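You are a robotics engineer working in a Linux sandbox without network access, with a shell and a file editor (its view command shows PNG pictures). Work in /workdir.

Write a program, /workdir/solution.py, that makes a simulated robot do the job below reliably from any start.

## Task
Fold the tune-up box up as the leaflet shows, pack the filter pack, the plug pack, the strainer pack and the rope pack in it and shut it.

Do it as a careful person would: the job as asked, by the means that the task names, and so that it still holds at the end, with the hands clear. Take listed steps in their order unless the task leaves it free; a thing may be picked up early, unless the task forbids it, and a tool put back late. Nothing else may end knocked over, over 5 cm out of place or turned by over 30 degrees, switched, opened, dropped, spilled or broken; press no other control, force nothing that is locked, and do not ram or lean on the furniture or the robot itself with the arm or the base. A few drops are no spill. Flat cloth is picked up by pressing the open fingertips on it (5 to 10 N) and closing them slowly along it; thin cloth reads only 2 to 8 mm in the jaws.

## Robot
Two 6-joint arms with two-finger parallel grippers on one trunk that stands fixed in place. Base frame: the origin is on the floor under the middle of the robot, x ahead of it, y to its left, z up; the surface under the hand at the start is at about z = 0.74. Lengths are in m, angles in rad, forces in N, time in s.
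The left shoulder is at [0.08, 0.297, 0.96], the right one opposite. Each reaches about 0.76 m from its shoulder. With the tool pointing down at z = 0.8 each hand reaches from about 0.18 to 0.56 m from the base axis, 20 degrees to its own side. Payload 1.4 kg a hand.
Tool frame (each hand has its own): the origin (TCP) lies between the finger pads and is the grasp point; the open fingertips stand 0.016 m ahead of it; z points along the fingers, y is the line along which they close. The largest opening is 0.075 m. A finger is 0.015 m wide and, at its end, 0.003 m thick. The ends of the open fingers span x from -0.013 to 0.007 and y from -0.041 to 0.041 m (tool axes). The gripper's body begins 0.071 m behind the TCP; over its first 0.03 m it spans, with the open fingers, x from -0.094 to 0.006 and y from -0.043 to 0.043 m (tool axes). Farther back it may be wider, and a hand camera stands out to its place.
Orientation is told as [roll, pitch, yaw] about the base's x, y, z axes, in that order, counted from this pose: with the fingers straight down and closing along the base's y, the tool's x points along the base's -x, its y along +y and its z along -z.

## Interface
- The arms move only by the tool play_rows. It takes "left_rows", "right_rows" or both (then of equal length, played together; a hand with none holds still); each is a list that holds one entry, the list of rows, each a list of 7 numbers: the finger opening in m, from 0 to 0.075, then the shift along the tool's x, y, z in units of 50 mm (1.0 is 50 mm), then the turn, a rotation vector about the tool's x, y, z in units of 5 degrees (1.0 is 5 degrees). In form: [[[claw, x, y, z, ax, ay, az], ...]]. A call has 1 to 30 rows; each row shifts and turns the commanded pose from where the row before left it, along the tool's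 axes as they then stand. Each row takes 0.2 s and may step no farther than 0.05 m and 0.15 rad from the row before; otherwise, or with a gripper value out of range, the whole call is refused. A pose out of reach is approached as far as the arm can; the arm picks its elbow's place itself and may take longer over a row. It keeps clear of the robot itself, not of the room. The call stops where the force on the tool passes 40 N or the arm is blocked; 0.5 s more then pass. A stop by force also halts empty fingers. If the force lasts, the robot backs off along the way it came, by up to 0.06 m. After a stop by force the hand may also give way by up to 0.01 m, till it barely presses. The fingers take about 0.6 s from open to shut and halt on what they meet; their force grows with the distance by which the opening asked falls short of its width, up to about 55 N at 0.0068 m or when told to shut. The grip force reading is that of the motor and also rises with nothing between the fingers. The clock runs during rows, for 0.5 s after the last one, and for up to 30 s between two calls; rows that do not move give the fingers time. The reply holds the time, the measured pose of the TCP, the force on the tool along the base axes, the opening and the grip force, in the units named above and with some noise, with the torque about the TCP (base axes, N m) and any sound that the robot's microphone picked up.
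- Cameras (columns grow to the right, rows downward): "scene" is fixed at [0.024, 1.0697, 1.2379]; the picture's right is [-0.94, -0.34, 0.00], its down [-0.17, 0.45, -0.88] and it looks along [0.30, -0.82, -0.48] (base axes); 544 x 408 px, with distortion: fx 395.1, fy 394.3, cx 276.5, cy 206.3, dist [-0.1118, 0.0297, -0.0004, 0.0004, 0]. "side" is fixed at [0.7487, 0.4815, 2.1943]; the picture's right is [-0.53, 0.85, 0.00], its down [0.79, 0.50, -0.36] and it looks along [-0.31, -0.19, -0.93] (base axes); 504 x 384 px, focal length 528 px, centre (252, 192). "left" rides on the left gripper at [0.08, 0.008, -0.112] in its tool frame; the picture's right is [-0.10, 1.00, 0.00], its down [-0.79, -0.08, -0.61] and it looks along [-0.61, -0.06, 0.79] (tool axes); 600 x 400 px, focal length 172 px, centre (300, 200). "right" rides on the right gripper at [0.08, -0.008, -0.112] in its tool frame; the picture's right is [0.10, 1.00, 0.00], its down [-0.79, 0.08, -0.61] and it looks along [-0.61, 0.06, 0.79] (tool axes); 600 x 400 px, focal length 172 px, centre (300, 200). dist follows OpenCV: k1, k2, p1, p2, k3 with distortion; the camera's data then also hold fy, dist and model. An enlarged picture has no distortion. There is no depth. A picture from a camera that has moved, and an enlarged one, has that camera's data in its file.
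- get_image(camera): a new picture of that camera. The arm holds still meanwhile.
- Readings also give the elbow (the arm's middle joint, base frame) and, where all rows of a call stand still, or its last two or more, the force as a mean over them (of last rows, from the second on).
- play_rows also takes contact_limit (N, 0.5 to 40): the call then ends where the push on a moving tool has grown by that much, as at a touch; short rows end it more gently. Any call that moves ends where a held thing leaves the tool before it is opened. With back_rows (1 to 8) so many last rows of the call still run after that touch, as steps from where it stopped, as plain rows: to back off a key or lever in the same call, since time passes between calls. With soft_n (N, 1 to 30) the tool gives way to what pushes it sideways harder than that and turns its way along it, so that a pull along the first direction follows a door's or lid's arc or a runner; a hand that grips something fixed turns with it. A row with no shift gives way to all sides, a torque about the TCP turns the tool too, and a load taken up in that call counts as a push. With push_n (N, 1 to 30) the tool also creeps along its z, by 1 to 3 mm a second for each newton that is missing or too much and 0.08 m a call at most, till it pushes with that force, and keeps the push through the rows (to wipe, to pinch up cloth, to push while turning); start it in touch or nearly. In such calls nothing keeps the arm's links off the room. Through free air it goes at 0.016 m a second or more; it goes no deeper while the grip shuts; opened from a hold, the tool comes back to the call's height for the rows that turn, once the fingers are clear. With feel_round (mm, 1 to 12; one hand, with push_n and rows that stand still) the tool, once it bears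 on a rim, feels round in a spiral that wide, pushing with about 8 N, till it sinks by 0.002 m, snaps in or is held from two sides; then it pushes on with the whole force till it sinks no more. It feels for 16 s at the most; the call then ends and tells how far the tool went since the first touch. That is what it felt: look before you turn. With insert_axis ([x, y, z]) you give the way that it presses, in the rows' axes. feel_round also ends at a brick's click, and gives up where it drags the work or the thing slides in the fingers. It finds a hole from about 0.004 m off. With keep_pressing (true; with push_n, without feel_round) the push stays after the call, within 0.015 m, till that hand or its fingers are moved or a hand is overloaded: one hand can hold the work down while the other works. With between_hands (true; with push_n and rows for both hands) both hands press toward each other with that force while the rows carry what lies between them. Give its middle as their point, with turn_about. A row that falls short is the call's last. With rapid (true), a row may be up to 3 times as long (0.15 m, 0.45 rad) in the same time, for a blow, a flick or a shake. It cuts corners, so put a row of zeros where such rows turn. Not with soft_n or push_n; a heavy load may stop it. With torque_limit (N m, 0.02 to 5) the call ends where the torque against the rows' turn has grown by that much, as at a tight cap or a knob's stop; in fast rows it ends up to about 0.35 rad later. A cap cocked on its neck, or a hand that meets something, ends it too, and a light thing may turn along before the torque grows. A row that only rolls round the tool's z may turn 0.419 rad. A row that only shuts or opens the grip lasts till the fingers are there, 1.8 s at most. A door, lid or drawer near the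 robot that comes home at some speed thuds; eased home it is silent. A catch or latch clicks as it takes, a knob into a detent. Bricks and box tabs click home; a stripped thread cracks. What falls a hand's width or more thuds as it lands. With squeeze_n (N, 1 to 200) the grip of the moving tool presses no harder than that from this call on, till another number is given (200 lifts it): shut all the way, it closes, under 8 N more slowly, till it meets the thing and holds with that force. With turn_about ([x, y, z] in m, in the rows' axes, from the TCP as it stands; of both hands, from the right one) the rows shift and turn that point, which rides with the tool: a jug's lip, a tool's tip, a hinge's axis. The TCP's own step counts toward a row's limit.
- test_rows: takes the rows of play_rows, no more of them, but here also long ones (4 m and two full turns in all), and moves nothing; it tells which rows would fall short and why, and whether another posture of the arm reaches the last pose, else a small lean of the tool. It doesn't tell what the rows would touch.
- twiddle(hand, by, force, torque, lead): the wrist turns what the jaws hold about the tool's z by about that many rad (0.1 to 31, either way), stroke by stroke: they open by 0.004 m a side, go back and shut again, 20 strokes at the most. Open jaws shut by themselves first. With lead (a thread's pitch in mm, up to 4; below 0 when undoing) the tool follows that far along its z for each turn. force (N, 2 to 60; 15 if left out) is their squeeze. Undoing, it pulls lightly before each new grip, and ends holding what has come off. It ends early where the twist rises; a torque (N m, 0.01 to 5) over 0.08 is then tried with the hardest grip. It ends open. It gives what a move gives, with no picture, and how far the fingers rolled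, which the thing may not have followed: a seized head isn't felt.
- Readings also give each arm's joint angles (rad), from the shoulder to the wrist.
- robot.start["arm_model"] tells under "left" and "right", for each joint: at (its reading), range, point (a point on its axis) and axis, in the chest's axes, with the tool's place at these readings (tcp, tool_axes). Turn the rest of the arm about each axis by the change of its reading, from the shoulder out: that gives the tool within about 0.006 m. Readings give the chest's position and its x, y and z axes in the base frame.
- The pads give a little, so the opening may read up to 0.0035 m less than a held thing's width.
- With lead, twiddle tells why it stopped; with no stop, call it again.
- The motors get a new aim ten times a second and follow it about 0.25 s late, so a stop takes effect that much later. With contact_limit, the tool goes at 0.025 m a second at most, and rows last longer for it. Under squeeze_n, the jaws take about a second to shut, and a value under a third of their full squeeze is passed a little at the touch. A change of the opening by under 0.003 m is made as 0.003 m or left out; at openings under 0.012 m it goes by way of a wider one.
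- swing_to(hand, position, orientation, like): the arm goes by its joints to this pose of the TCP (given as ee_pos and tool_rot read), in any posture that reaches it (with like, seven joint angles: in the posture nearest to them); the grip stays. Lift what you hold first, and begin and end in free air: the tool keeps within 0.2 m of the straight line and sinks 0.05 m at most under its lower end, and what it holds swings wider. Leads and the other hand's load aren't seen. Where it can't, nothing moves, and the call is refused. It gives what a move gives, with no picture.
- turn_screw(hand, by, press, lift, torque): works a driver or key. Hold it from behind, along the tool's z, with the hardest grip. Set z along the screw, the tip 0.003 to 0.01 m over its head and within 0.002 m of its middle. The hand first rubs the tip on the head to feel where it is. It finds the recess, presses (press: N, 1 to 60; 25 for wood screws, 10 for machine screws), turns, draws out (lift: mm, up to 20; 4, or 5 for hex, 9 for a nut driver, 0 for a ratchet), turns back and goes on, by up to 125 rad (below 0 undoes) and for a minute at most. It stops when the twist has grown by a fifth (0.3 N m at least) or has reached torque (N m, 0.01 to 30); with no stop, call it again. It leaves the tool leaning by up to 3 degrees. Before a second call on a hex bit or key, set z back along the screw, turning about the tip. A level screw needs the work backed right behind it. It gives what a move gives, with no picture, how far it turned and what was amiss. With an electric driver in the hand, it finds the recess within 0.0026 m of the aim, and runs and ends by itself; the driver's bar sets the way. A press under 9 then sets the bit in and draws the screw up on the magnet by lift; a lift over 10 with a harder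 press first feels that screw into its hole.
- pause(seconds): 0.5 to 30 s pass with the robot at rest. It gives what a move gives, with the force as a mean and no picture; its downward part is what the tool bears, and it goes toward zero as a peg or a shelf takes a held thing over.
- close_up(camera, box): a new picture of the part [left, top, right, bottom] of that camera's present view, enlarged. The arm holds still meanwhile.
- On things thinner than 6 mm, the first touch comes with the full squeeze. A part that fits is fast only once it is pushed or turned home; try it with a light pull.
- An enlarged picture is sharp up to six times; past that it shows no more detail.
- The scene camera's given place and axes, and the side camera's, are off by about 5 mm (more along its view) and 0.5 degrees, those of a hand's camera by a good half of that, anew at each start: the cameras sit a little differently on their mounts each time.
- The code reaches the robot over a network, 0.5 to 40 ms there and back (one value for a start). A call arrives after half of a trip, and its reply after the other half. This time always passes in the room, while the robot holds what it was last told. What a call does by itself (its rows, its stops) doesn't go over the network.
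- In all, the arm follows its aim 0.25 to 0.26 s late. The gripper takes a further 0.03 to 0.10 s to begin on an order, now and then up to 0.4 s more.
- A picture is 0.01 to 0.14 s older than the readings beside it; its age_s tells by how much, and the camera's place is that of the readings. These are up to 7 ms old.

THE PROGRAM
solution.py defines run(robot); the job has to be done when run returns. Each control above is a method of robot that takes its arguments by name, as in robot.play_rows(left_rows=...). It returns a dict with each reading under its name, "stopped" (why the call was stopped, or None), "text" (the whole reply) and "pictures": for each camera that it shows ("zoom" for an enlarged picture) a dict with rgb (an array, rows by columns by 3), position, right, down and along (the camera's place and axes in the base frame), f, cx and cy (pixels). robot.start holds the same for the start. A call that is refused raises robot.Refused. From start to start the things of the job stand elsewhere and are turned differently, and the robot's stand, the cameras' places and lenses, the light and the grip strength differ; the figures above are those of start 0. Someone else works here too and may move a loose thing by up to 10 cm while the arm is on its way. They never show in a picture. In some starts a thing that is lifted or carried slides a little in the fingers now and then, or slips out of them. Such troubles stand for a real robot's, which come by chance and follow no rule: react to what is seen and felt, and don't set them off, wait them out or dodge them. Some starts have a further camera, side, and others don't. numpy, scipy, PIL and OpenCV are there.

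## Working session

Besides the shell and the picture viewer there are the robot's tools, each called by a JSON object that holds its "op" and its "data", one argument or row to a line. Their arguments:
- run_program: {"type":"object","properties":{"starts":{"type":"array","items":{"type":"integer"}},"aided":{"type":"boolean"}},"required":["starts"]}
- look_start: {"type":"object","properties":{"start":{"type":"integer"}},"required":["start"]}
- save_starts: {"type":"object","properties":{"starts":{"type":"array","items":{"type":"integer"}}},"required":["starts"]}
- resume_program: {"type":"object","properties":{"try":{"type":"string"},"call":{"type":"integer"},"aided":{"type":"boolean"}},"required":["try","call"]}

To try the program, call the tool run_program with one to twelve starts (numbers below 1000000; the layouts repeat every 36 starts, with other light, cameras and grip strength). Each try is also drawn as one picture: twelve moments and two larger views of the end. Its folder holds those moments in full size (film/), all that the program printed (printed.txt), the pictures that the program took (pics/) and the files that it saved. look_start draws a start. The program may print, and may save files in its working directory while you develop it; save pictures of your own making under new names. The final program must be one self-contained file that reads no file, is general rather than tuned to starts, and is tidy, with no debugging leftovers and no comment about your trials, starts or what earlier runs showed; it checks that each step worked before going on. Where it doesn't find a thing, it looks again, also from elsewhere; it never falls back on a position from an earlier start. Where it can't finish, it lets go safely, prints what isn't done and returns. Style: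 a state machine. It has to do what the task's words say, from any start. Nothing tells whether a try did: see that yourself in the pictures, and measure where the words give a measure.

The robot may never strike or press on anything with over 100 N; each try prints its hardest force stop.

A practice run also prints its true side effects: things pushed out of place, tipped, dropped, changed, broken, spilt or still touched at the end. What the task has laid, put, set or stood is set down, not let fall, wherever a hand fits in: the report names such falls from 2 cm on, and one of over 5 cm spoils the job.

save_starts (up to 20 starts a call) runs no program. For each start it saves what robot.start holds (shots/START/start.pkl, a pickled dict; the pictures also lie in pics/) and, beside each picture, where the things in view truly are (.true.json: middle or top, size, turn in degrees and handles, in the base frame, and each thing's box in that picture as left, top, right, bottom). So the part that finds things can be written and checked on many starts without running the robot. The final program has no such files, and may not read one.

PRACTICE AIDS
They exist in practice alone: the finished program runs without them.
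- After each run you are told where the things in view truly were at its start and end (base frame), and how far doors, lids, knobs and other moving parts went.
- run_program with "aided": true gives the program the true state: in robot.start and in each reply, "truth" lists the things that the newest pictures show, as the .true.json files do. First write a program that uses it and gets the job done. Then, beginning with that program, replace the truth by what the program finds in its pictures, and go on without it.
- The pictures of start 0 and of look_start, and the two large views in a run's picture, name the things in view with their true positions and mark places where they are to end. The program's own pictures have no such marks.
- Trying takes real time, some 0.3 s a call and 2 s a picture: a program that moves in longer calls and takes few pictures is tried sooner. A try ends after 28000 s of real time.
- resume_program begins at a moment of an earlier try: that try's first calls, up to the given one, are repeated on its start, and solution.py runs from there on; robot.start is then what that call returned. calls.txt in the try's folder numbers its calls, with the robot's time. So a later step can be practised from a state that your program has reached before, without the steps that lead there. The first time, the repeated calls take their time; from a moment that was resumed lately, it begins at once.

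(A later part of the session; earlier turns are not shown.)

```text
truly, at the end (base frame, m): tune-up box middle [0.373, 0.002, 0.741], turned 1.0 degrees; filter pack middle [0.397, -0.028, 0.756], turned 1.0 degrees; tune-up box inside top [0.373, 0.003, 0.743], turned 1.0 degrees; plug pack middle [0.315, -0.024, 0.755], turned -89.0 degrees; strainer pack middle [0.33, 0.051, 0.757], turned -179.0 degrees; rope pack middle [0.415, 0.039, 0.755], turned 1.0 degrees; tune-up box left back ear middle [0.304, 0.083, 0.768], turned to 89.5 degrees (shut 90.0, open 0.0); tune-up box left front ear middle [0.309, -0.083, 0.768], turned to 89.6 degrees (shut 90.0, open 0.0); tune-up box back wall middle [0.371, 0.089, 0.768], turned to 87.7 degrees (shut 90.0, open 0.0); tune-up box wall top middle [0.376, -0.082, 0.795], turned to 81.5 degrees (shut 90.0, open 0.0); tune-up box front wall middle [0.376, -0.085, 0.768], turned to 89.5 degrees (shut 90.0, open 0.0); tune-up box inner wall middle [0.376, -0.078, 0.769], turned to 97.6 degrees (shut 90.0, open 0.0); tune-up box lid flap middle [0.375, -0.073, 0.767], turned to 85.7 degrees (shut 90.0, open 0.0); tune-up box right back ear middle [0.439, 0.087, 0.768], turned to 89.7 degrees (shut 90.0, open 0.0); tune-up box right front ear middle [0.443, -0.08, 0.768], turned to 89.6 degrees (shut 90.0, open 0.0); tune-up box left lid wing middle [0.282, 0.004, 0.771], turned to 92.1 degrees (shut 90.0, open 0.0)
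truly, parts that move: tune-up box left front ear turns from 90 (shut) to 0 (open) degrees: -0 at the start, -0 to 140.7 on the way, 89.6 at the end; tune-up box left side turns from 90 (shut) to 0 (open) degrees: 0 at the start, 0 to 133.6 on the way, 90.3 at the end; tune-up box front wall turns from 90 (shut) to 0 (open) degrees: -0 at the start, -0.1 to 91.2 on the way, 89.5 at the end; tune-up box wall top turns from 90 (shut) to 0 (open) degrees: -0 at the start, -0 to 81.7 on the way, 81.5 at the end; tune-up box inner wall turns from 90 (shut) to 0 (open) degrees: -0 at the start, -0.1 to 121.6 on the way, 97.6 at the end; tune-up box left back ear turns from 90 (shut) to 0 (open) degrees: 0 at the start, 0 to 143.7 on the way, 89.5 at the end; tune-up box right front ear turns from 90 (shut) to 0 (open) degrees: -0 at the start, -0.8 to 146.9 on the way, 89.6 at the end; tune-up box back wall turns from 90 (shut) to 0 (open) degrees: -0 at the start, -0.5 to 90.5 on the way, 87.7 at the end
The box is folded, packed and shut.
END done 886

start 54: the program ran to its end; ended at 1648 s after 1021 calls; force stops 0; side effects: none; picture: runs/121_start54/film.png
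truly, at the start (base frame, m): tune-up box middle [0.401, 0.125, 0.741], turned -3.0 degrees; filter pack middle [0.421, -0.316, 0.753], turned -120.0 degrees; tune-up box inside top [0.401, 0.127, 0.743], turned -3.0 degrees; plug pack middle [0.74, -0.175, 0.752], turned -126.0 degrees; strainer pack middle [0.426, -0.179, 0.754], turned -166.0 degrees; rope pack middle [0.537, -0.202, 0.752], turned -83.0 degrees; tune-up box left front ear middle [0.273, 0.019, 0.741], turned to -0.0 degrees (shut 90.0, open 0.0); tune-up box left side middle [0.278, 0.131, 0.741], turned to 0.0 degrees (shut 90.0, open 0.0); tune-up box front wall middle [0.395, 0.012, 0.741], turned to -0.0 degrees (shut 90.0, open 0.0); tune-up box wall top middle [0.394, -0.018, 0.741], turned to -0.0 degrees (shut 90.0, open 0.0); tune-up box inner wall middle [0.393, -0.047, 0.741], turned to -0.0 degrees (shut 90.0, open 0.0); tune-up box left back ear middle [0.283, 0.244, 0.741], turned to 0.0 degrees (shut 90.0, open 0.0); tune-up box back wall middle [0.406, 0.239, 0.741], turned to -0.0 degrees (shut 90.0, open 0.0); tune-up box right front ear middle [0.518, 0.007, 0.741], turned to -0.0 degrees (shut 90.0, open 0.0); tune-up box right side middle [0.524, 0.12, 0.741], turned to 0.0 degrees (shut 90.0, open 0.0); tune-up box left lid wing middle [0.299, 0.355, 0.741], turned to 0.0 degrees (shut 90.0, open 0.0)
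truly, at the end (base frame, m): tune-up box middle [0.383, -0.035, 0.741], turned 1.0 degrees; filter pack middle [0.407, -0.064, 0.756], turned -179.0 degrees; tune-up box inside top [0.383, -0.033, 0.743], turned 1.0 degrees; plug pack middle [0.328, -0.058, 0.755], turned -90.0 degrees; strainer pack middle [0.344, 0.014, 0.757], turned -179.0 degrees; rope pack middle [0.424, 0.004, 0.755], turned -179.0 degrees; tune-up box left front ear middle [0.317, -0.119, 0.768], turned to 89.6 degrees (shut 90.0, open 0.0); tune-up box wall top middle [0.384, -0.119, 0.795], turned to 82.3 degrees (shut 90.0, open 0.0); tune-up box front wall middle [0.384, -0.122, 0.768], turned to 89.5 degrees (shut 90.0, open 0.0); tune-up box inner wall middle [0.384, -0.115, 0.769], turned to 96.9 degrees (shut 90.0, open 0.0); tune-up box lid flap middle [0.384, -0.11, 0.769], turned to 86.5 degrees (shut 90.0, open 0.0); tune-up box right front ear middle [0.451, -0.118, 0.768], turned to 89.6 degrees (shut 90.0, open 0.0); tune-up box left back ear middle [0.315, 0.048, 0.768], turned to 89.5 degrees (shut 90.0, open 0.0); tune-up box left side middle [0.287, -0.036, 0.768], turned to 90.4 degrees (shut 90.0, open 0.0); tune-up box back wall middle [0.382, 0.053, 0.768], turned to 87.7 degrees (shut 90.0, open 0.0); tune-up box left lid wing middle [0.292, -0.032, 0.772], turned to 92.7 degrees (shut 90.0, open 0.0)
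truly, parts that move: tune-up box left front ear turns from 90 (shut) to 0 (open) degrees: -0 at the start, -0 to 142.6 on the way, 89.6 at the end; tune-up box left side turns from 90 (shut) to 0 (open) degrees: 0 at the start, 0 to 133.2 on the way, 90.4 at the end; tune-up box front wall turns from 90 (shut) to 0 (open) degrees: -0 at the start, -0.1 to 92.4 on the way, 89.5 at the end; tune-up box wall top turns from 90 (shut) to 0 (open) degrees: -0 at the start, -0.1 to 82.5 on the way, 82.3 at the end; tune-up box inner wall turns from 90 (shut) to 0 (open) degrees: -0 at the start, -0 to 120.8 on the way, 96.9 at the end; tune-up box left back ear turns from 90 (shut) to 0 (open) degrees: 0 at the start, 0 to 144.5 on the way, 89.5 at the end; tune-up box back wall turns from 90 (shut) to 0 (open) degrees: -0 at the start, -0.3 to 90.5 on the way, 87.7 at the end; tune-up box right front ear turns from 90 (shut) to 0 (open) degrees: -0 at the start, -8.1 to 148.7 on the way, 89.6 at the end
fold_lid_edges: the arm was stopped: out of reach
The box is folded, packed and shut.
END done 1021

start 55: the program ran to its end; ended at 1512 s after 945 calls; force stops 0; side effects: none; picture: runs/121_start55/film.png
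truly, at the start (base frame, m): tune-up box middle [0.441, 0.126, 0.741], turned -20.0 degrees; filter pack middle [0.349, -0.154, 0.753], turned 78.0 degrees; tune-up box inside top [0.441, 0.127, 0.743], turned -20.0 degrees; plug pack middle [0.541, -0.134, 0.752], turned 145.0 degrees; strainer pack middle [0.432, -0.274, 0.754], turned 13.0 degrees; rope pack middle [0.674, -0.097, 0.752], turned -164.0 degrees; tune-up box left front ear middle [0.286, 0.063, 0.741], turned to -0.0 degrees (shut 90.0, open 0.0); tune-up box left side middle [0.325, 0.168, 0.741], turned to 0.0 degrees (shut 90.0, open 0.0); tune-up box wall top middle [0.391, -0.008, 0.741], turned to -0.0 degrees (shut 90.0, open 0.0); tune-up box front wall middle [0.401, 0.02, 0.741], turned to -0.0 degrees (shut 90.0, open 0.0); tune-up box inner wall middle [0.381, -0.036, 0.741], turned to 0.0 degrees (shut 90.0, open 0.0); tune-up box right front ear middle [0.517, -0.022, 0.741], turned to -0.0 degrees (shut 90.0, open 0.0); tune-up box left back ear middle [0.364, 0.274, 0.741], turned to 0.0 degrees (shut 90.0, open 0.0); tune-up box back wall middle [0.48, 0.232, 0.741], turned to -0.0 degrees (shut 90.0, open 0.0); tune-up box right side middle [0.556, 0.083, 0.741], turned to 0.0 degrees (shut 90.0, open 0.0); tune-up box right back ear middle [0.595, 0.189, 0.741], turned to 0.0 degrees (shut 90.0, open 0.0)
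truly, at the end (base frame, m): tune-up box middle [0.386, -0.026, 0.741], turned 1.0 degrees; tune-up box inside top [0.386, -0.024, 0.743], turned 1.0 degrees; plug pack middle [0.336, -0.048, 0.755], turned -88.0 degrees; rope pack middle [0.429, 0.009, 0.755], turned -180.0 degrees; tune-up box left front ear middle [0.32, -0.11, 0.768], turned to 89.6 degrees (shut 90.0, open 0.0); tune-up box wall top middle [0.387, -0.109, 0.795], turned to 82.1 degrees (shut 90.0, open 0.0); tune-up box front wall middle [0.387, -0.112, 0.768], turned to 89.5 degrees (shut 90.0, open 0.0); tune-up box inner wall middle [0.387, -0.105, 0.769], turned to 97.1 degrees (shut 90.0, open 0.0); tune-up box lid flap middle [0.387, -0.101, 0.771], turned to 86.8 degrees (shut 90.0, open 0.0); tune-up box left back ear middle [0.317, 0.057, 0.768], turned to 89.5 degrees (shut 90.0, open 0.0); tune-up box right front ear middle [0.455, -0.108, 0.768], turned to 89.6 degrees (shut 90.0, open 0.0); tune-up box back wall middle [0.384, 0.062, 0.768], turned to 87.7 degrees (shut 90.0, open 0.0); tune-up box left side middle [0.289, -0.027, 0.768], turned to 90.0 degrees (shut 90.0, open 0.0); tune-up box left lid wing middle [0.294, -0.023, 0.773], turned to 90.7 degrees (shut 90.0, open 0.0); tune-up box lid middle [0.386, -0.019, 0.794], turned to 93.0 degrees (shut 90.0, open 0.0); tune-up box right back ear middle [0.452, 0.059, 0.768], turned to 89.7 degrees (shut 90.0, open 0.0)
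truly, parts that move: tune-up box left front ear turns from 90 (shut) to 0 (open) degrees: -0 at the start, -0.7 to 136.1 on the way, 89.6 at the end; tune-up box left side turns from 90 (shut) to 0 (open) degrees: 0 at the start, -5.3 to 134.7 on the way, 90 at the end; tune-up box wall top turns from 90 (shut) to 0 (open) degrees: -0 at the start, -0 to 82.3 on the way, 82.1 at the end; tune-up box front wall turns from 90 (shut) to 0 (open) degrees: -0 at the start, -0.1 to 92.8 on the way, 89.5 at the end; tune-up box inner wall turns from 90 (shut) to 0 (open) degrees: 0 at the start, -0.1 to 121 on the way, 97.1 at the end; tune-up box right front ear turns from 90 (shut) to 0 (open) degrees: -0 at the start, -1.2 to 144.7 on the way, 89.6 at the end; tune-up box left back ear turns from 90 (shut) to 0 (open) degrees: 0 at the start, -0.7 to 141.3 on the way, 89.5 at the end; tune-up box back wall turns from 90 (shut) to 0 (open) degrees: -0 at the start, -2 to 90.5 on the way, 87.7 at the end
The box is folded, packed and shut.
END done 945

start 56: the program ran to its end; ended at 1525 s after 919 calls; force stops 0; side effects: none; picture: runs/121_start56/film.png
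truly, at the start (base frame, m): tune-up box middle [0.441, 0.077, 0.741], turned 17.0 degrees; filter pack middle [0.479, -0.231, 0.753], turned 70.0 degrees; tune-up box inside top [0.441, 0.079, 0.743], turned 17.0 degrees; plug pack middle [0.529, -0.364, 0.752], turned 39.0 degrees; strainer pack middle [0.372, -0.174, 0.754], turned 168.0 degrees; rope pack middle [0.611, -0.221, 0.752], turned 128.0 degrees; tune-up box left side middle [0.324, 0.041, 0.741], turned to 0.0 degrees (shut 90.0, open 0.0); tune-up box left back ear middle [0.291, 0.149, 0.741], turned to 0.0 degrees (shut 90.0, open 0.0); tune-up box left front ear middle [0.357, -0.067, 0.741], turned to -0.0 degrees (shut 90.0, open 0.0); tune-up box back wall middle [0.408, 0.185, 0.741], turned to -0.0 degrees (shut 90.0, open 0.0); tune-up box front wall middle [0.475, -0.031, 0.741], turned to -0.0 degrees (shut 90.0, open 0.0); tune-up box left lid wing middle [0.268, 0.259, 0.741], turned to 0.0 degrees (shut 90.0, open 0.0); tune-up box wall top middle [0.483, -0.06, 0.741], turned to -0.0 degrees (shut 90.0, open 0.0); tune-up box inner wall middle [0.492, -0.088, 0.741], turned to -0.0 degrees (shut 90.0, open 0.0); tune-up box lid middle [0.377, 0.289, 0.741], turned to -0.0 degrees (shut 90.0, open 0.0); tune-up box right side middle [0.559, 0.113, 0.741], turned to 0.0 degrees (shut 90.0, open 0.0)
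truly, at the end (base frame, m): tune-up box middle [0.38, -0.027, 0.741], turned 0.0 degrees; filter pack middle [0.406, -0.056, 0.756], turned 0.0 degrees; tune-up box inside top [0.38, -0.025, 0.743], turned 0.0 degrees; plug pack middle [0.33, -0.053, 0.755], turned 90.0 degrees; strainer pack middle [0.351, 0.024, 0.757], turned -180.0 degrees; rope pack middle [0.422, 0.004, 0.755], turned -179.0 degrees; tune-up box left front ear middle [0.313, -0.111, 0.768], turned to 89.6 degrees (shut 90.0, open 0.0); tune-up box wall top middle [0.38, -0.11, 0.795], turned to 84.9 degrees (shut 90.0, open 0.0); tune-up box front wall middle [0.38, -0.114, 0.768], turned to 89.5 degrees (shut 90.0, open 0.0); tune-up box inner wall middle [0.38, -0.107, 0.769], turned to 94.3 degrees (shut 90.0, open 0.0); tune-up box lid flap middle [0.38, -0.102, 0.772], turned to 87.2 degrees (shut 90.0, open 0.0); tune-up box right front ear middle [0.448, -0.11, 0.768], turned to 89.6 degrees (shut 90.0, open 0.0); tune-up box left back ear middle [0.312, 0.056, 0.768], turned to 89.5 degrees (shut 90.0, open 0.0); tune-up box back wall middle [0.379, 0.061, 0.768], turned to 87.6 degrees (shut 90.0, open 0.0); tune-up box left side middle [0.283, -0.027, 0.768], turned to 90.4 degrees (shut 90.0, open 0.0); tune-up box left lid wing middle [0.287, -0.023, 0.774], turned to 88.2 degrees (shut 90.0, open 0.0)
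truly, parts that move: tune-up box left side turns from 90 (shut) to 0 (open) degrees: 0 at the start, 0 to 138.4 on the way, 90.4 at the end; tune-up box left back ear turns from 90 (shut) to 0 (open) degrees: 0 at the start, -5.9 to 145 on the way, 89.5 at the end; tune-up box left front ear turns from 90 (shut) to 0 (open) degrees: -0 at the start, -5.7 to 140 on the way, 89.6 at the end; tune-up box back wall turns from 90 (shut) to 0 (open) degrees: -0 at the start, -0 to 90.5 on the way, 87.6 at the end; tune-up box front wall turns from 90 (shut) to 0 (open) degrees: -0 at the start, -0.1 to 90.9 on the way, 89.5 at the end; tune-up box left lid wing turns from 90 (shut) to 0 (open) degrees: 0 at the start, 0 to 147.9 on the way, 88.2 at the end; tune-up box wall top turns from 90 (shut) to 0 (open) degrees: -0 at the start, -0 to 85.2 on the way, 84.9 at the end; tune-up box inner wall turns from 90 (shut) to 0 (open) degrees: -0 at the start, -0.1 to 121.5 on the way, 94.3 at the end
The box is folded, packed and shut.
END done 919

start 57: the program ran to its end; ended at 1465 s after 873 calls; force stops 0; side effects: none; picture: runs/121_start57/film.png
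truly, at the start (base frame, m): tune-up box middle [0.462, 0.039, 0.741], turned -1.0 degrees; filter pack middle [0.372, -0.276, 0.753], turned 173.0 degrees; tune-up box inside top [0.462, 0.041, 0.743], turned -1.0 degrees; plug pack middle [0.489, -0.223, 0.752], turned 16.0 degrees; strainer pack middle [0.621, -0.353, 0.754], turned 8.0 degrees; rope pack middle [0.631, -0.236, 0.752], turned -141.0 degrees; tune-up box left side middle [0.339, 0.042, 0.741], turned to 0.0 degrees (shut 90.0, open 0.0); tune-up box left back ear middle [0.341, 0.154, 0.741], turned to 0.0 degrees (shut 90.0, open 0.0); tune-up box left front ear middle [0.337, -0.071, 0.741], turned to -0.0 degrees (shut 90.0, open 0.0); tune-up box inner wall middle [0.459, -0.133, 0.741], turned to -0.0 degrees (shut 90.0, open 0.0); tune-up box back wall middle [0.464, 0.153, 0.741], turned to -0.0 degrees (shut 90.0, open 0.0); tune-up box front wall middle [0.46, -0.074, 0.741], turned to -0.0 degrees (shut 90.0, open 0.0); tune-up box left lid wing middle [0.354, 0.266, 0.741], turned to 0.0 degrees (shut 90.0, open 0.0); tune-up box wall top middle [0.459, -0.104, 0.741], turned to -0.0 degrees (shut 90.0, open 0.0); tune-up box lid middle [0.466, 0.261, 0.741], turned to 0.0 degrees (shut 90.0, open 0.0); tune-up box right side middle [0.585, 0.037, 0.741], turned to 0.0 degrees (shut 90.0, open 0.0)
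truly, at the end (base frame, m): tune-up box middle [0.392, -0.024, 0.741], turned 2.0 degrees; filter pack middle [0.417, -0.054, 0.756], turned -178.0 degrees; tune-up box inside top [0.392, -0.023, 0.743], turned 2.0 degrees; plug pack middle [0.337, -0.052, 0.755], turned 92.0 degrees; strainer pack middle [0.347, 0.02, 0.757], turned 2.0 degrees; rope pack middle [0.431, 0.015, 0.755], turned -178.0 degrees; tune-up box left front ear middle [0.327, -0.11, 0.768], turned to 89.6 degrees (shut 90.0, open 0.0); tune-up box wall top middle [0.394, -0.108, 0.795], turned to 84.4 degrees (shut 90.0, open 0.0); tune-up box front wall middle [0.394, -0.111, 0.768], turned to 89.5 degrees (shut 90.0, open 0.0); tune-up box inner wall middle [0.394, -0.104, 0.769], turned to 94.8 degrees (shut 90.0, open 0.0); tune-up box lid flap middle [0.394, -0.1, 0.77], turned to 86.7 degrees (shut 90.0, open 0.0); tune-up box right front ear middle [0.462, -0.106, 0.768], turned to 89.6 degrees (shut 90.0, open 0.0); tune-up box left back ear middle [0.323, 0.057, 0.768], turned to 89.5 degrees (shut 90.0, open 0.0); tune-up box back wall middle [0.39, 0.063, 0.768], turned to 87.7 degrees (shut 90.0, open 0.0); tune-up box left side middle [0.296, -0.027, 0.768], turned to 90.1 degrees (shut 90.0, open 0.0); tune-up box left lid wing middle [0.299, -0.023, 0.773], turned to 88.2 degrees (shut 90.0, open 0.0)
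truly, parts that move: tune-up box left side turns from 90 (shut) to 0 (open) degrees: 0 at the start, 0 to 138.4 on the way, 90.1 at the end; tune-up box left back ear turns from 90 (shut) to 0 (open) degrees: 0 at the start, -5.8 to 139.8 on the way, 89.5 at the end; tune-up box left front ear turns from 90 (shut) to 0 (open) degrees: -0 at the start, -5.7 to 136.7 on the way, 89.6 at the end; tune-up box inner wall turns from 90 (shut) to 0 (open) degrees: -0 at the start, -0 to 122.2 on the way, 94.8 at the end; tune-up box back wall turns from 90 (shut) to 0 (open) degrees: -0 at the start, -0.4 to 90.5 on the way, 87.7 at the end; tune-up box front wall turns from 90 (shut) to 0 (open) degrees: -0 at the start, -0.1 to 92.4 on the way, 89.5 at the end; tune-up box left lid wing turns from 90 (shut) to 0 (open) degrees: 0 at the start, 0 to 149.2 on the way, 88.2 at the end; tune-up box wall top turns from 90 (shut) to 0 (open) degrees: -0 at the start, -0 to 84.6 on the way, 84.4 at the end
The box is folded, packed and shut.
END done 873

start 58: the program ran to its end; ended at 1491 s after 804 calls; force stops 0; side effects: none; picture: runs/121_start58/film.png
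truly, at the start (base frame, m): tune-up box middle [0.428, 0.184, 0.741], turned 22.0 degrees; filter pack middle [0.41, -0.169, 0.753], turned 173.0 degrees; tune-up box inside top [0.427, 0.186, 0.743], turned 22.0 degrees; plug pack middle [0.426, -0.076, 0.752], turned 170.0 degrees; strainer pack middle [0.297, -0.152, 0.754], turned 75.0 degrees; rope pack middle [0.554, -0.229, 0.752], turned -102.0 degrees; tune-up box left side middle [0.314, 0.137, 0.741], turned to 0.0 degrees (shut 90.0, open 0.0); tune-up box left front ear middle [0.357, 0.033, 0.741], turned to -0.0 degrees (shut 90.0, open 0.0); tune-up box left back ear middle [0.271, 0.241, 0.741], turned to 0.0 degrees (shut 90.0, open 0.0); tune-up box front wall middle [0.471, 0.079, 0.741], turned to -0.0 degrees (shut 90.0, open 0.0); tune-up box wall top middle [0.483, 0.052, 0.741], turned to -0.0 degrees (shut 90.0, open 0.0); tune-up box back wall middle [0.385, 0.289, 0.741], turned to -0.0 degrees (shut 90.0, open 0.0); tune-up box inner wall middle [0.494, 0.025, 0.741], turned to -0.0 degrees (shut 90.0, open 0.0); tune-up box left lid wing middle [0.238, 0.349, 0.741], turned to 0.0 degrees (shut 90.0, open 0.0); tune-up box right side middle [0.542, 0.231, 0.741], turned to 0.0 degrees (shut 90.0, open 0.0); tune-up box lid middle [0.344, 0.389, 0.741], turned to 0.0 degrees (shut 90.0, open 0.0)
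truly, at the end (base frame, m): tune-up box middle [0.364, -0.026, 0.741], turned -1.0 degrees; filter pack middle [0.408, -0.479, 0.753], turned -180.0 degrees; tune-up box inside top [0.364, -0.024, 0.743], turned -1.0 degrees; plug pack middle [0.643, -0.48, 0.752], turned -180.0 degrees; strainer pack middle [0.527, -0.476, 0.754], turned 90.0 degrees; rope pack middle [0.289, -0.479, 0.752], turned 90.0 degrees; tune-up box lid flap middle [0.371, 0.241, 0.884], turned to 53.0 degrees (shut 90.0, open 0.0); tune-up box left lid wing middle [0.278, 0.165, 0.836], turned to 93.4 degrees (shut 90.0, open 0.0); tune-up box lid middle [0.369, 0.172, 0.817], turned to -1.0 degrees (shut 90.0, open 0.0); tune-up box right lid wing middle [0.461, 0.161, 0.836], turned to 90.1 degrees (shut 90.0, open 0.0); tune-up box left front ear middle [0.295, -0.108, 0.768], turned to 89.6 degrees (shut 90.0, open 0.0); tune-up box wall top middle [0.362, -0.11, 0.795], turned to 85.3 degrees (shut 90.0, open 0.0); tune-up box front wall middle [0.362, -0.113, 0.768], turned to 89.5 degrees (shut 90.0, open 0.0); tune-up box inner wall middle [0.362, -0.106, 0.769], turned to 93.9 degrees (shut 90.0, open 0.0); tune-up box right front ear middle [0.43, -0.111, 0.769], turned to 89.6 degrees (shut 90.0, open 0.0); tune-up box left back ear middle [0.299, 0.061, 0.768], turned to 85.5 degrees (shut 90.0, open 0.0)
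truly, parts that move: tune-up box left side turns from 90 (shut) to 0 (open) degrees: 0 at the start, 0 to 140.5 on the way, 89.7 at the end; tune-up box left front ear turns from 90 (shut) to 0 (open) degrees: -0 at the start, -9.1 to 141.8 on the way, 89.6 at the end; tune-up box left back ear turns from 90 (shut) to 0 (open) degrees: 0 at the start, -9.3 to 144.9 on the way, 85.5 at the end; tune-up box front wall turns from 90 (shut) to 0 (open) degrees: -0 at the start, -0.1 to 91.2 on the way, 89.5 at the end; tune-up box wall top turns from 90 (shut) to 0 (open) degrees: -0 at the start, -0 to 85.5 on the way, 85.3 at the end; tune-up box back wall turns from 90 (shut) to 0 (open) degrees: -0 at the start, -0.8 to 90.5 on the way, 34.8 at the end; tune-up box inner wall turns from 90 (shut) to 0 (open) degrees: -0 at the start, -0 to 123.3 on the way, 93.9 at the end; tune-up box left lid wing turns from 90 (shut) to 0 (open) degrees: 0 at the start, 0 to 156.9 on the way, 93.4 at the end
set_tray_down: no room to pack the plug pack
set_tray_down: no room to pack the filter pack
set_tray_down: no room to pack the plug pack
set_tray_down: no room to pack the plug pack
set_tray_down: no room to pack the plug pack
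set_tray_down: no room to pack the plug pack
set_tray_down: no room to pack the plug pack
set_tray_down: no room to pack the plug pack
set_tray_down: no room to pack the plug pack
set_tray_down: the box is not to be made out
END set_tray_down 804

start 59: the program ran to its end; ended at 1632 s after 1002 calls; force stops 0; side effects: none; picture: runs/121_start59/film.png
truly, at the start (base frame, m): tune-up box middle [0.415, 0.18, 0.741], turned -14.0 degrees; filter pack middle [0.231, -0.087, 0.753], turned -91.0 degrees; tune-up box inside top [0.415, 0.181, 0.743], turned -14.0 degrees; plug pack middle [0.468, -0.179, 0.752], turned 49.0 degrees; strainer pack middle [0.293, -0.104, 0.754], turned 91.0 degrees; rope pack middle [0.365, -0.267, 0.752], turned -131.0 degrees; tune-up box left front ear middle [0.268, 0.1, 0.741], turned to -0.0 degrees (shut 90.0, open 0.0); tune-up box front wall middle [0.388, 0.07, 0.741], turned to -0.0 degrees (shut 90.0, open 0.0); tune-up box wall top middle [0.381, 0.041, 0.741], turned to -0.0 degrees (shut 90.0, open 0.0); tune-up box inner wall middle [0.374, 0.012, 0.741], turned to -0.0 degrees (shut 90.0, open 0.0); tune-up box left side middle [0.295, 0.209, 0.741], turned to 0.0 degrees (shut 90.0, open 0.0); tune-up box right front ear middle [0.507, 0.041, 0.741], turned to -0.0 degrees (shut 90.0, open 0.0); tune-up box left back ear middle [0.322, 0.318, 0.741], turned to 0.0 degrees (shut 90.0, open 0.0); tune-up box right side middle [0.534, 0.151, 0.741], turned to 0.0 degrees (shut 90.0, open 0.0); tune-up box back wall middle [0.441, 0.29, 0.741], turned to -0.0 degrees (shut 90.0, open 0.0); tune-up box right back ear middle [0.561, 0.26, 0.741], turned to 0.0 degrees (shut 90.0, open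 0.0)
truly, at the end (base frame, m): tune-up box middle [0.37, -0.02, 0.741], turned 0.0 degrees; filter pack middle [0.393, -0.049, 0.756], turned 180.0 degrees; tune-up box inside top [0.37, -0.019, 0.743], turned 0.0 degrees; plug pack middle [0.312, -0.044, 0.755], turned 91.0 degrees; strainer pack middle [0.331, 0.025, 0.757], turned 0.0 degrees; rope pack middle [0.41, 0.019, 0.755], turned 180.0 degrees; tune-up box left front ear middle [0.304, -0.104, 0.768], turned to 89.6 degrees (shut 90.0, open 0.0); tune-up box wall top middle [0.371, -0.104, 0.795], turned to 80.8 degrees (shut 90.0, open 0.0); tune-up box front wall middle [0.371, -0.107, 0.768], turned to 89.5 degrees (shut 90.0, open 0.0); tune-up box inner wall middle [0.371, -0.1, 0.769], turned to 98.3 degrees (shut 90.0, open 0.0); tune-up box lid flap middle [0.371, -0.095, 0.77], turned to 86.6 degrees (shut 90.0, open 0.0); tune-up box left back ear middle [0.303, 0.063, 0.768], turned to 89.5 degrees (shut 90.0, open 0.0); tune-up box right front ear middle [0.438, -0.103, 0.768], turned to 89.6 degrees (shut 90.0, open 0.0); tune-up box back wall middle [0.37, 0.067, 0.768], turned to 87.7 degrees (shut 90.0, open 0.0); tune-up box left side middle [0.274, -0.021, 0.768], turned to 90.4 degrees (shut 90.0, open 0.0); tune-up box left lid wing middle [0.278, -0.017, 0.773], turned to 89.2 degrees (shut 90.0, open 0.0)
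truly, parts that move: tune-up box left front ear turns from 90 (shut) to 0 (open) degrees: -0 at the start, -8.7 to 142.7 on the way, 89.6 at the end; tune-up box front wall turns from 90 (shut) to 0 (open) degrees: -0 at the start, -0.1 to 91.1 on the way, 89.5 at the end; tune-up box wall top turns from 90 (shut) to 0 (open) degrees: -0 at the start, -0 to 81 on the way, 80.8 at the end; tune-up box inner wall turns from 90 (shut) to 0 (open) degrees: -0 at the start, -0 to 122.1 on the way, 98.3 at the end; tune-up box left side turns from 90 (shut) to 0 (open) degrees: 0 at the start, 0 to 140.3 on the way, 90.4 at the end; tune-up box right front ear turns from 90 (shut) to 0 (open) degrees: -0 at the start, -6.9 to 140.9 on the way, 89.6 at the end; tune-up box left back ear turns from 90 (shut) to 0 (open) degrees: 0 at the start, -8.9 to 139.3 on the way, 89.5 at the end; tune-up box right side turns from 90 (shut) to 0 (open) degrees: 0 at the start, 0 to 139.5 on the way, 89.4 at the end
make_room: the filter pack is not where it was
raise_sides: a pose is out of the arm's reach
The box is folded, packed and shut.
END done 1002
```

```bash
cd /workdir; awk -F'[][]' '$2>=845' runs/121_start39/log.txt | grep -v "sight \|fit " | cut -c1-130 | uniq | head -40; echo; awk '/== set_tray_down/{f=1} f' runs/121_start58/log.txt | grep -v "sight \|fit \| p[0-9]" | cut -c1-130 | awk '{k=$3 $4 $5 $6 $7; if(k!=p)print; p=k}' | grep -v "best" | head -40;  awk '/== set_tray_down/{f=1} f' runs/121_start58/log.txt | grep -c best
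```

```text
[848] 1349s took plug | r 65,-483,9 F=-1,-1,0 g=24.3/13N
[849] 1350s == pack
[849] 1350s best set the plug pack down: 5.0
[852] 1359s    v160 at 372,31,1 
[853] 1359s held plug -12,-8,39 0,0,0 1.8 0.56
[860] 1367s    !! stopped in row 2 (right hand): the force changed by as much as was asked; the  | r -55,-26,13 F=0,0,0 g=24.3/13N
[861] 1368s tried | r -55,-26,12 F=-2,-2,8 g=24.3/13N
[861] 1368s down plug 2.0 | r -55,-26,12 F=-2,-2,8 g=24.3/13N
[865] 1371s    p163 plug off by 1,0 -0
[865] 1371s == pack
[865] 1371s best take the strainer pack: -93.7
[865] 1371s best take the strainer pack: 3.9
[868] 1381s    p164 strainer off by 5,-4 -0
[872] 1388s took strainer | l 252,-81,8 F=-1,1,0 g=27.2/14N
[873] 1390s == pack
[873] 1390s best set the strainer pack down: -99.0
[873] 1390s RECOVER no room to set the strainer pack down
[878] 1392s    v167 at 372,30,1 
[880] 1392s    p169 rope off by 2,0 -2
[880] 1392s == pack
[880] 1392s best set the strainer pack down: -99.0
[880] 1392s RECOVER no room to set the strainer pack down
[883] 1392s    v172 at 372,30,1 
[885] 1392s    p174 rope off by 2,0 -2
[885] 1392s == pack
[885] 1392s best set the strainer pack down: -99.0
[885] 1392s RECOVER no room to set the strainer pack down
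[888] 1392s    v177 at 372,30,1 
[890] 1392s    p179 rope off by 2,0 -2
[890] 1392s == pack
[890] 1392s best set the strainer pack down: -99.0
[890] 1392s END pack

[750] 1238s == set_tray_down
[753] 1247s    v137 at 354,-28,-1 nW=105/94
[755] 1250s gripped | l -96,8,85 F=-1,0,1 g=2.1/53N
[756] 1253s tilt 0 <moved 0,-25,0> | l -97,-30,26 F=-1,3,0 g=2.1/53N
[757] 1255s set <moved 1,3,0> | l -95,-27,25 F=1,-1,0 g=2.1/52N
[758] 1256s opened {B=35} | l -93,-28,25 F=-1,2,0 g=30.1/0N
[761] 1257s    v139 at 355,-27,-1 B=90/35 nW=105/94 ERR -9,-1,0
[761] 1257s == set_tray_down
[761] 1257s RECOVER no room to pack the plug pack
[768] 1291s    v142 at 355,-27,-1 B=94/35 nW=105/93 ERR -9,-1,0
[769] 1291s == set_tray_down
[769] 1291s RECOVER no room to pack the filter pack
[772] 1291s    v146 at 355,-27,-1 B=90/35 T=66/53 nW=105/93 ERR -9,-1,0
[773] 1291s == set_tray_down
[773] 1291s RECOVER no room to pack the plug pack
[776] 1291s    v150 at 356,-27,-1 B=85/35 T=77/53 nW=105/93 ERR -8,-1,0
[777] 1291s == set_tray_down
[777] 1291s RECOVER no room to pack the plug pack
[780] 1291s    v154 at 356,-27,-1 B=84/35 T=77/53 nW=105/93 ERR -8,-1,0
[781] 1291s == set_tray_down
[781] 1291s RECOVER no room to pack the plug pack
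[784] 1291s    v158 at 356,-27,-1 B=84/35 T=79/53 nW=105/93 ERR -8,-1,0
[785] 1291s == set_tray_down
[785] 1291s RECOVER no room to pack the plug pack
[788] 1291s    v162 at 356,-27,-1 B=84/35 T=79/53 nW=105/93 ERR -8,-1,0
[789] 1291s == set_tray_down
[789] 1291s RECOVER no room to pack the plug pack
[792] 1291s    v166 at 356,-27,-1 B=84/35 T=79/53 nW=105/93 ERR -8,-1,0
[793] 1291s == set_tray_down
[793] 1291s RECOVER no room to pack the plug pack
[796] 1291s    v170 at 356,-27,-1 B=84/35 T=79/53 nW=105/93 ERR -8,-1,0
[797] 1291s == set_tray_down
[797] 1291s RECOVER no room to pack the plug pack
[800] 1291s    v174 at 356,-27,-1 B=84/35 T=79/53 nW=105/93 ERR -8,-1,0
[800] 1291s RECOVER no room to pack the plug pack
[803] 1291s    v177 at 356,-26,-1 B=35/35 ERR -8,0,0
[804] 1291s END set_tray_down
2547
```

```bash
cd /workdir; ls; wc -l src/*; cat solution.py
```

```text
dev
pics
runs
shots
solution.py
src
start0
view
      0 src/__pycache__
    116 src/a_geom.py
    237 src/b_arm.py
     90 src/c_box.py
    432 src/d_see.py
    121 src/e_rig.py
    191 src/f_plan.py
    274 src/f_zeyes.py
    616 src/g_fold.py
    137 src/h_shut.py
    188 src/i_pack.py
    250 src/j_job.py
   2652 total
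import sys; sys.path.insert(0,'/workdir/dev')
from run import *
def run(robot): go(robot,stop_at=lambda R:R.hands.robot.n>1700 or R.tries.get("get over the troubles",0)>8)wc: src/__pycache__: Is a directory
```

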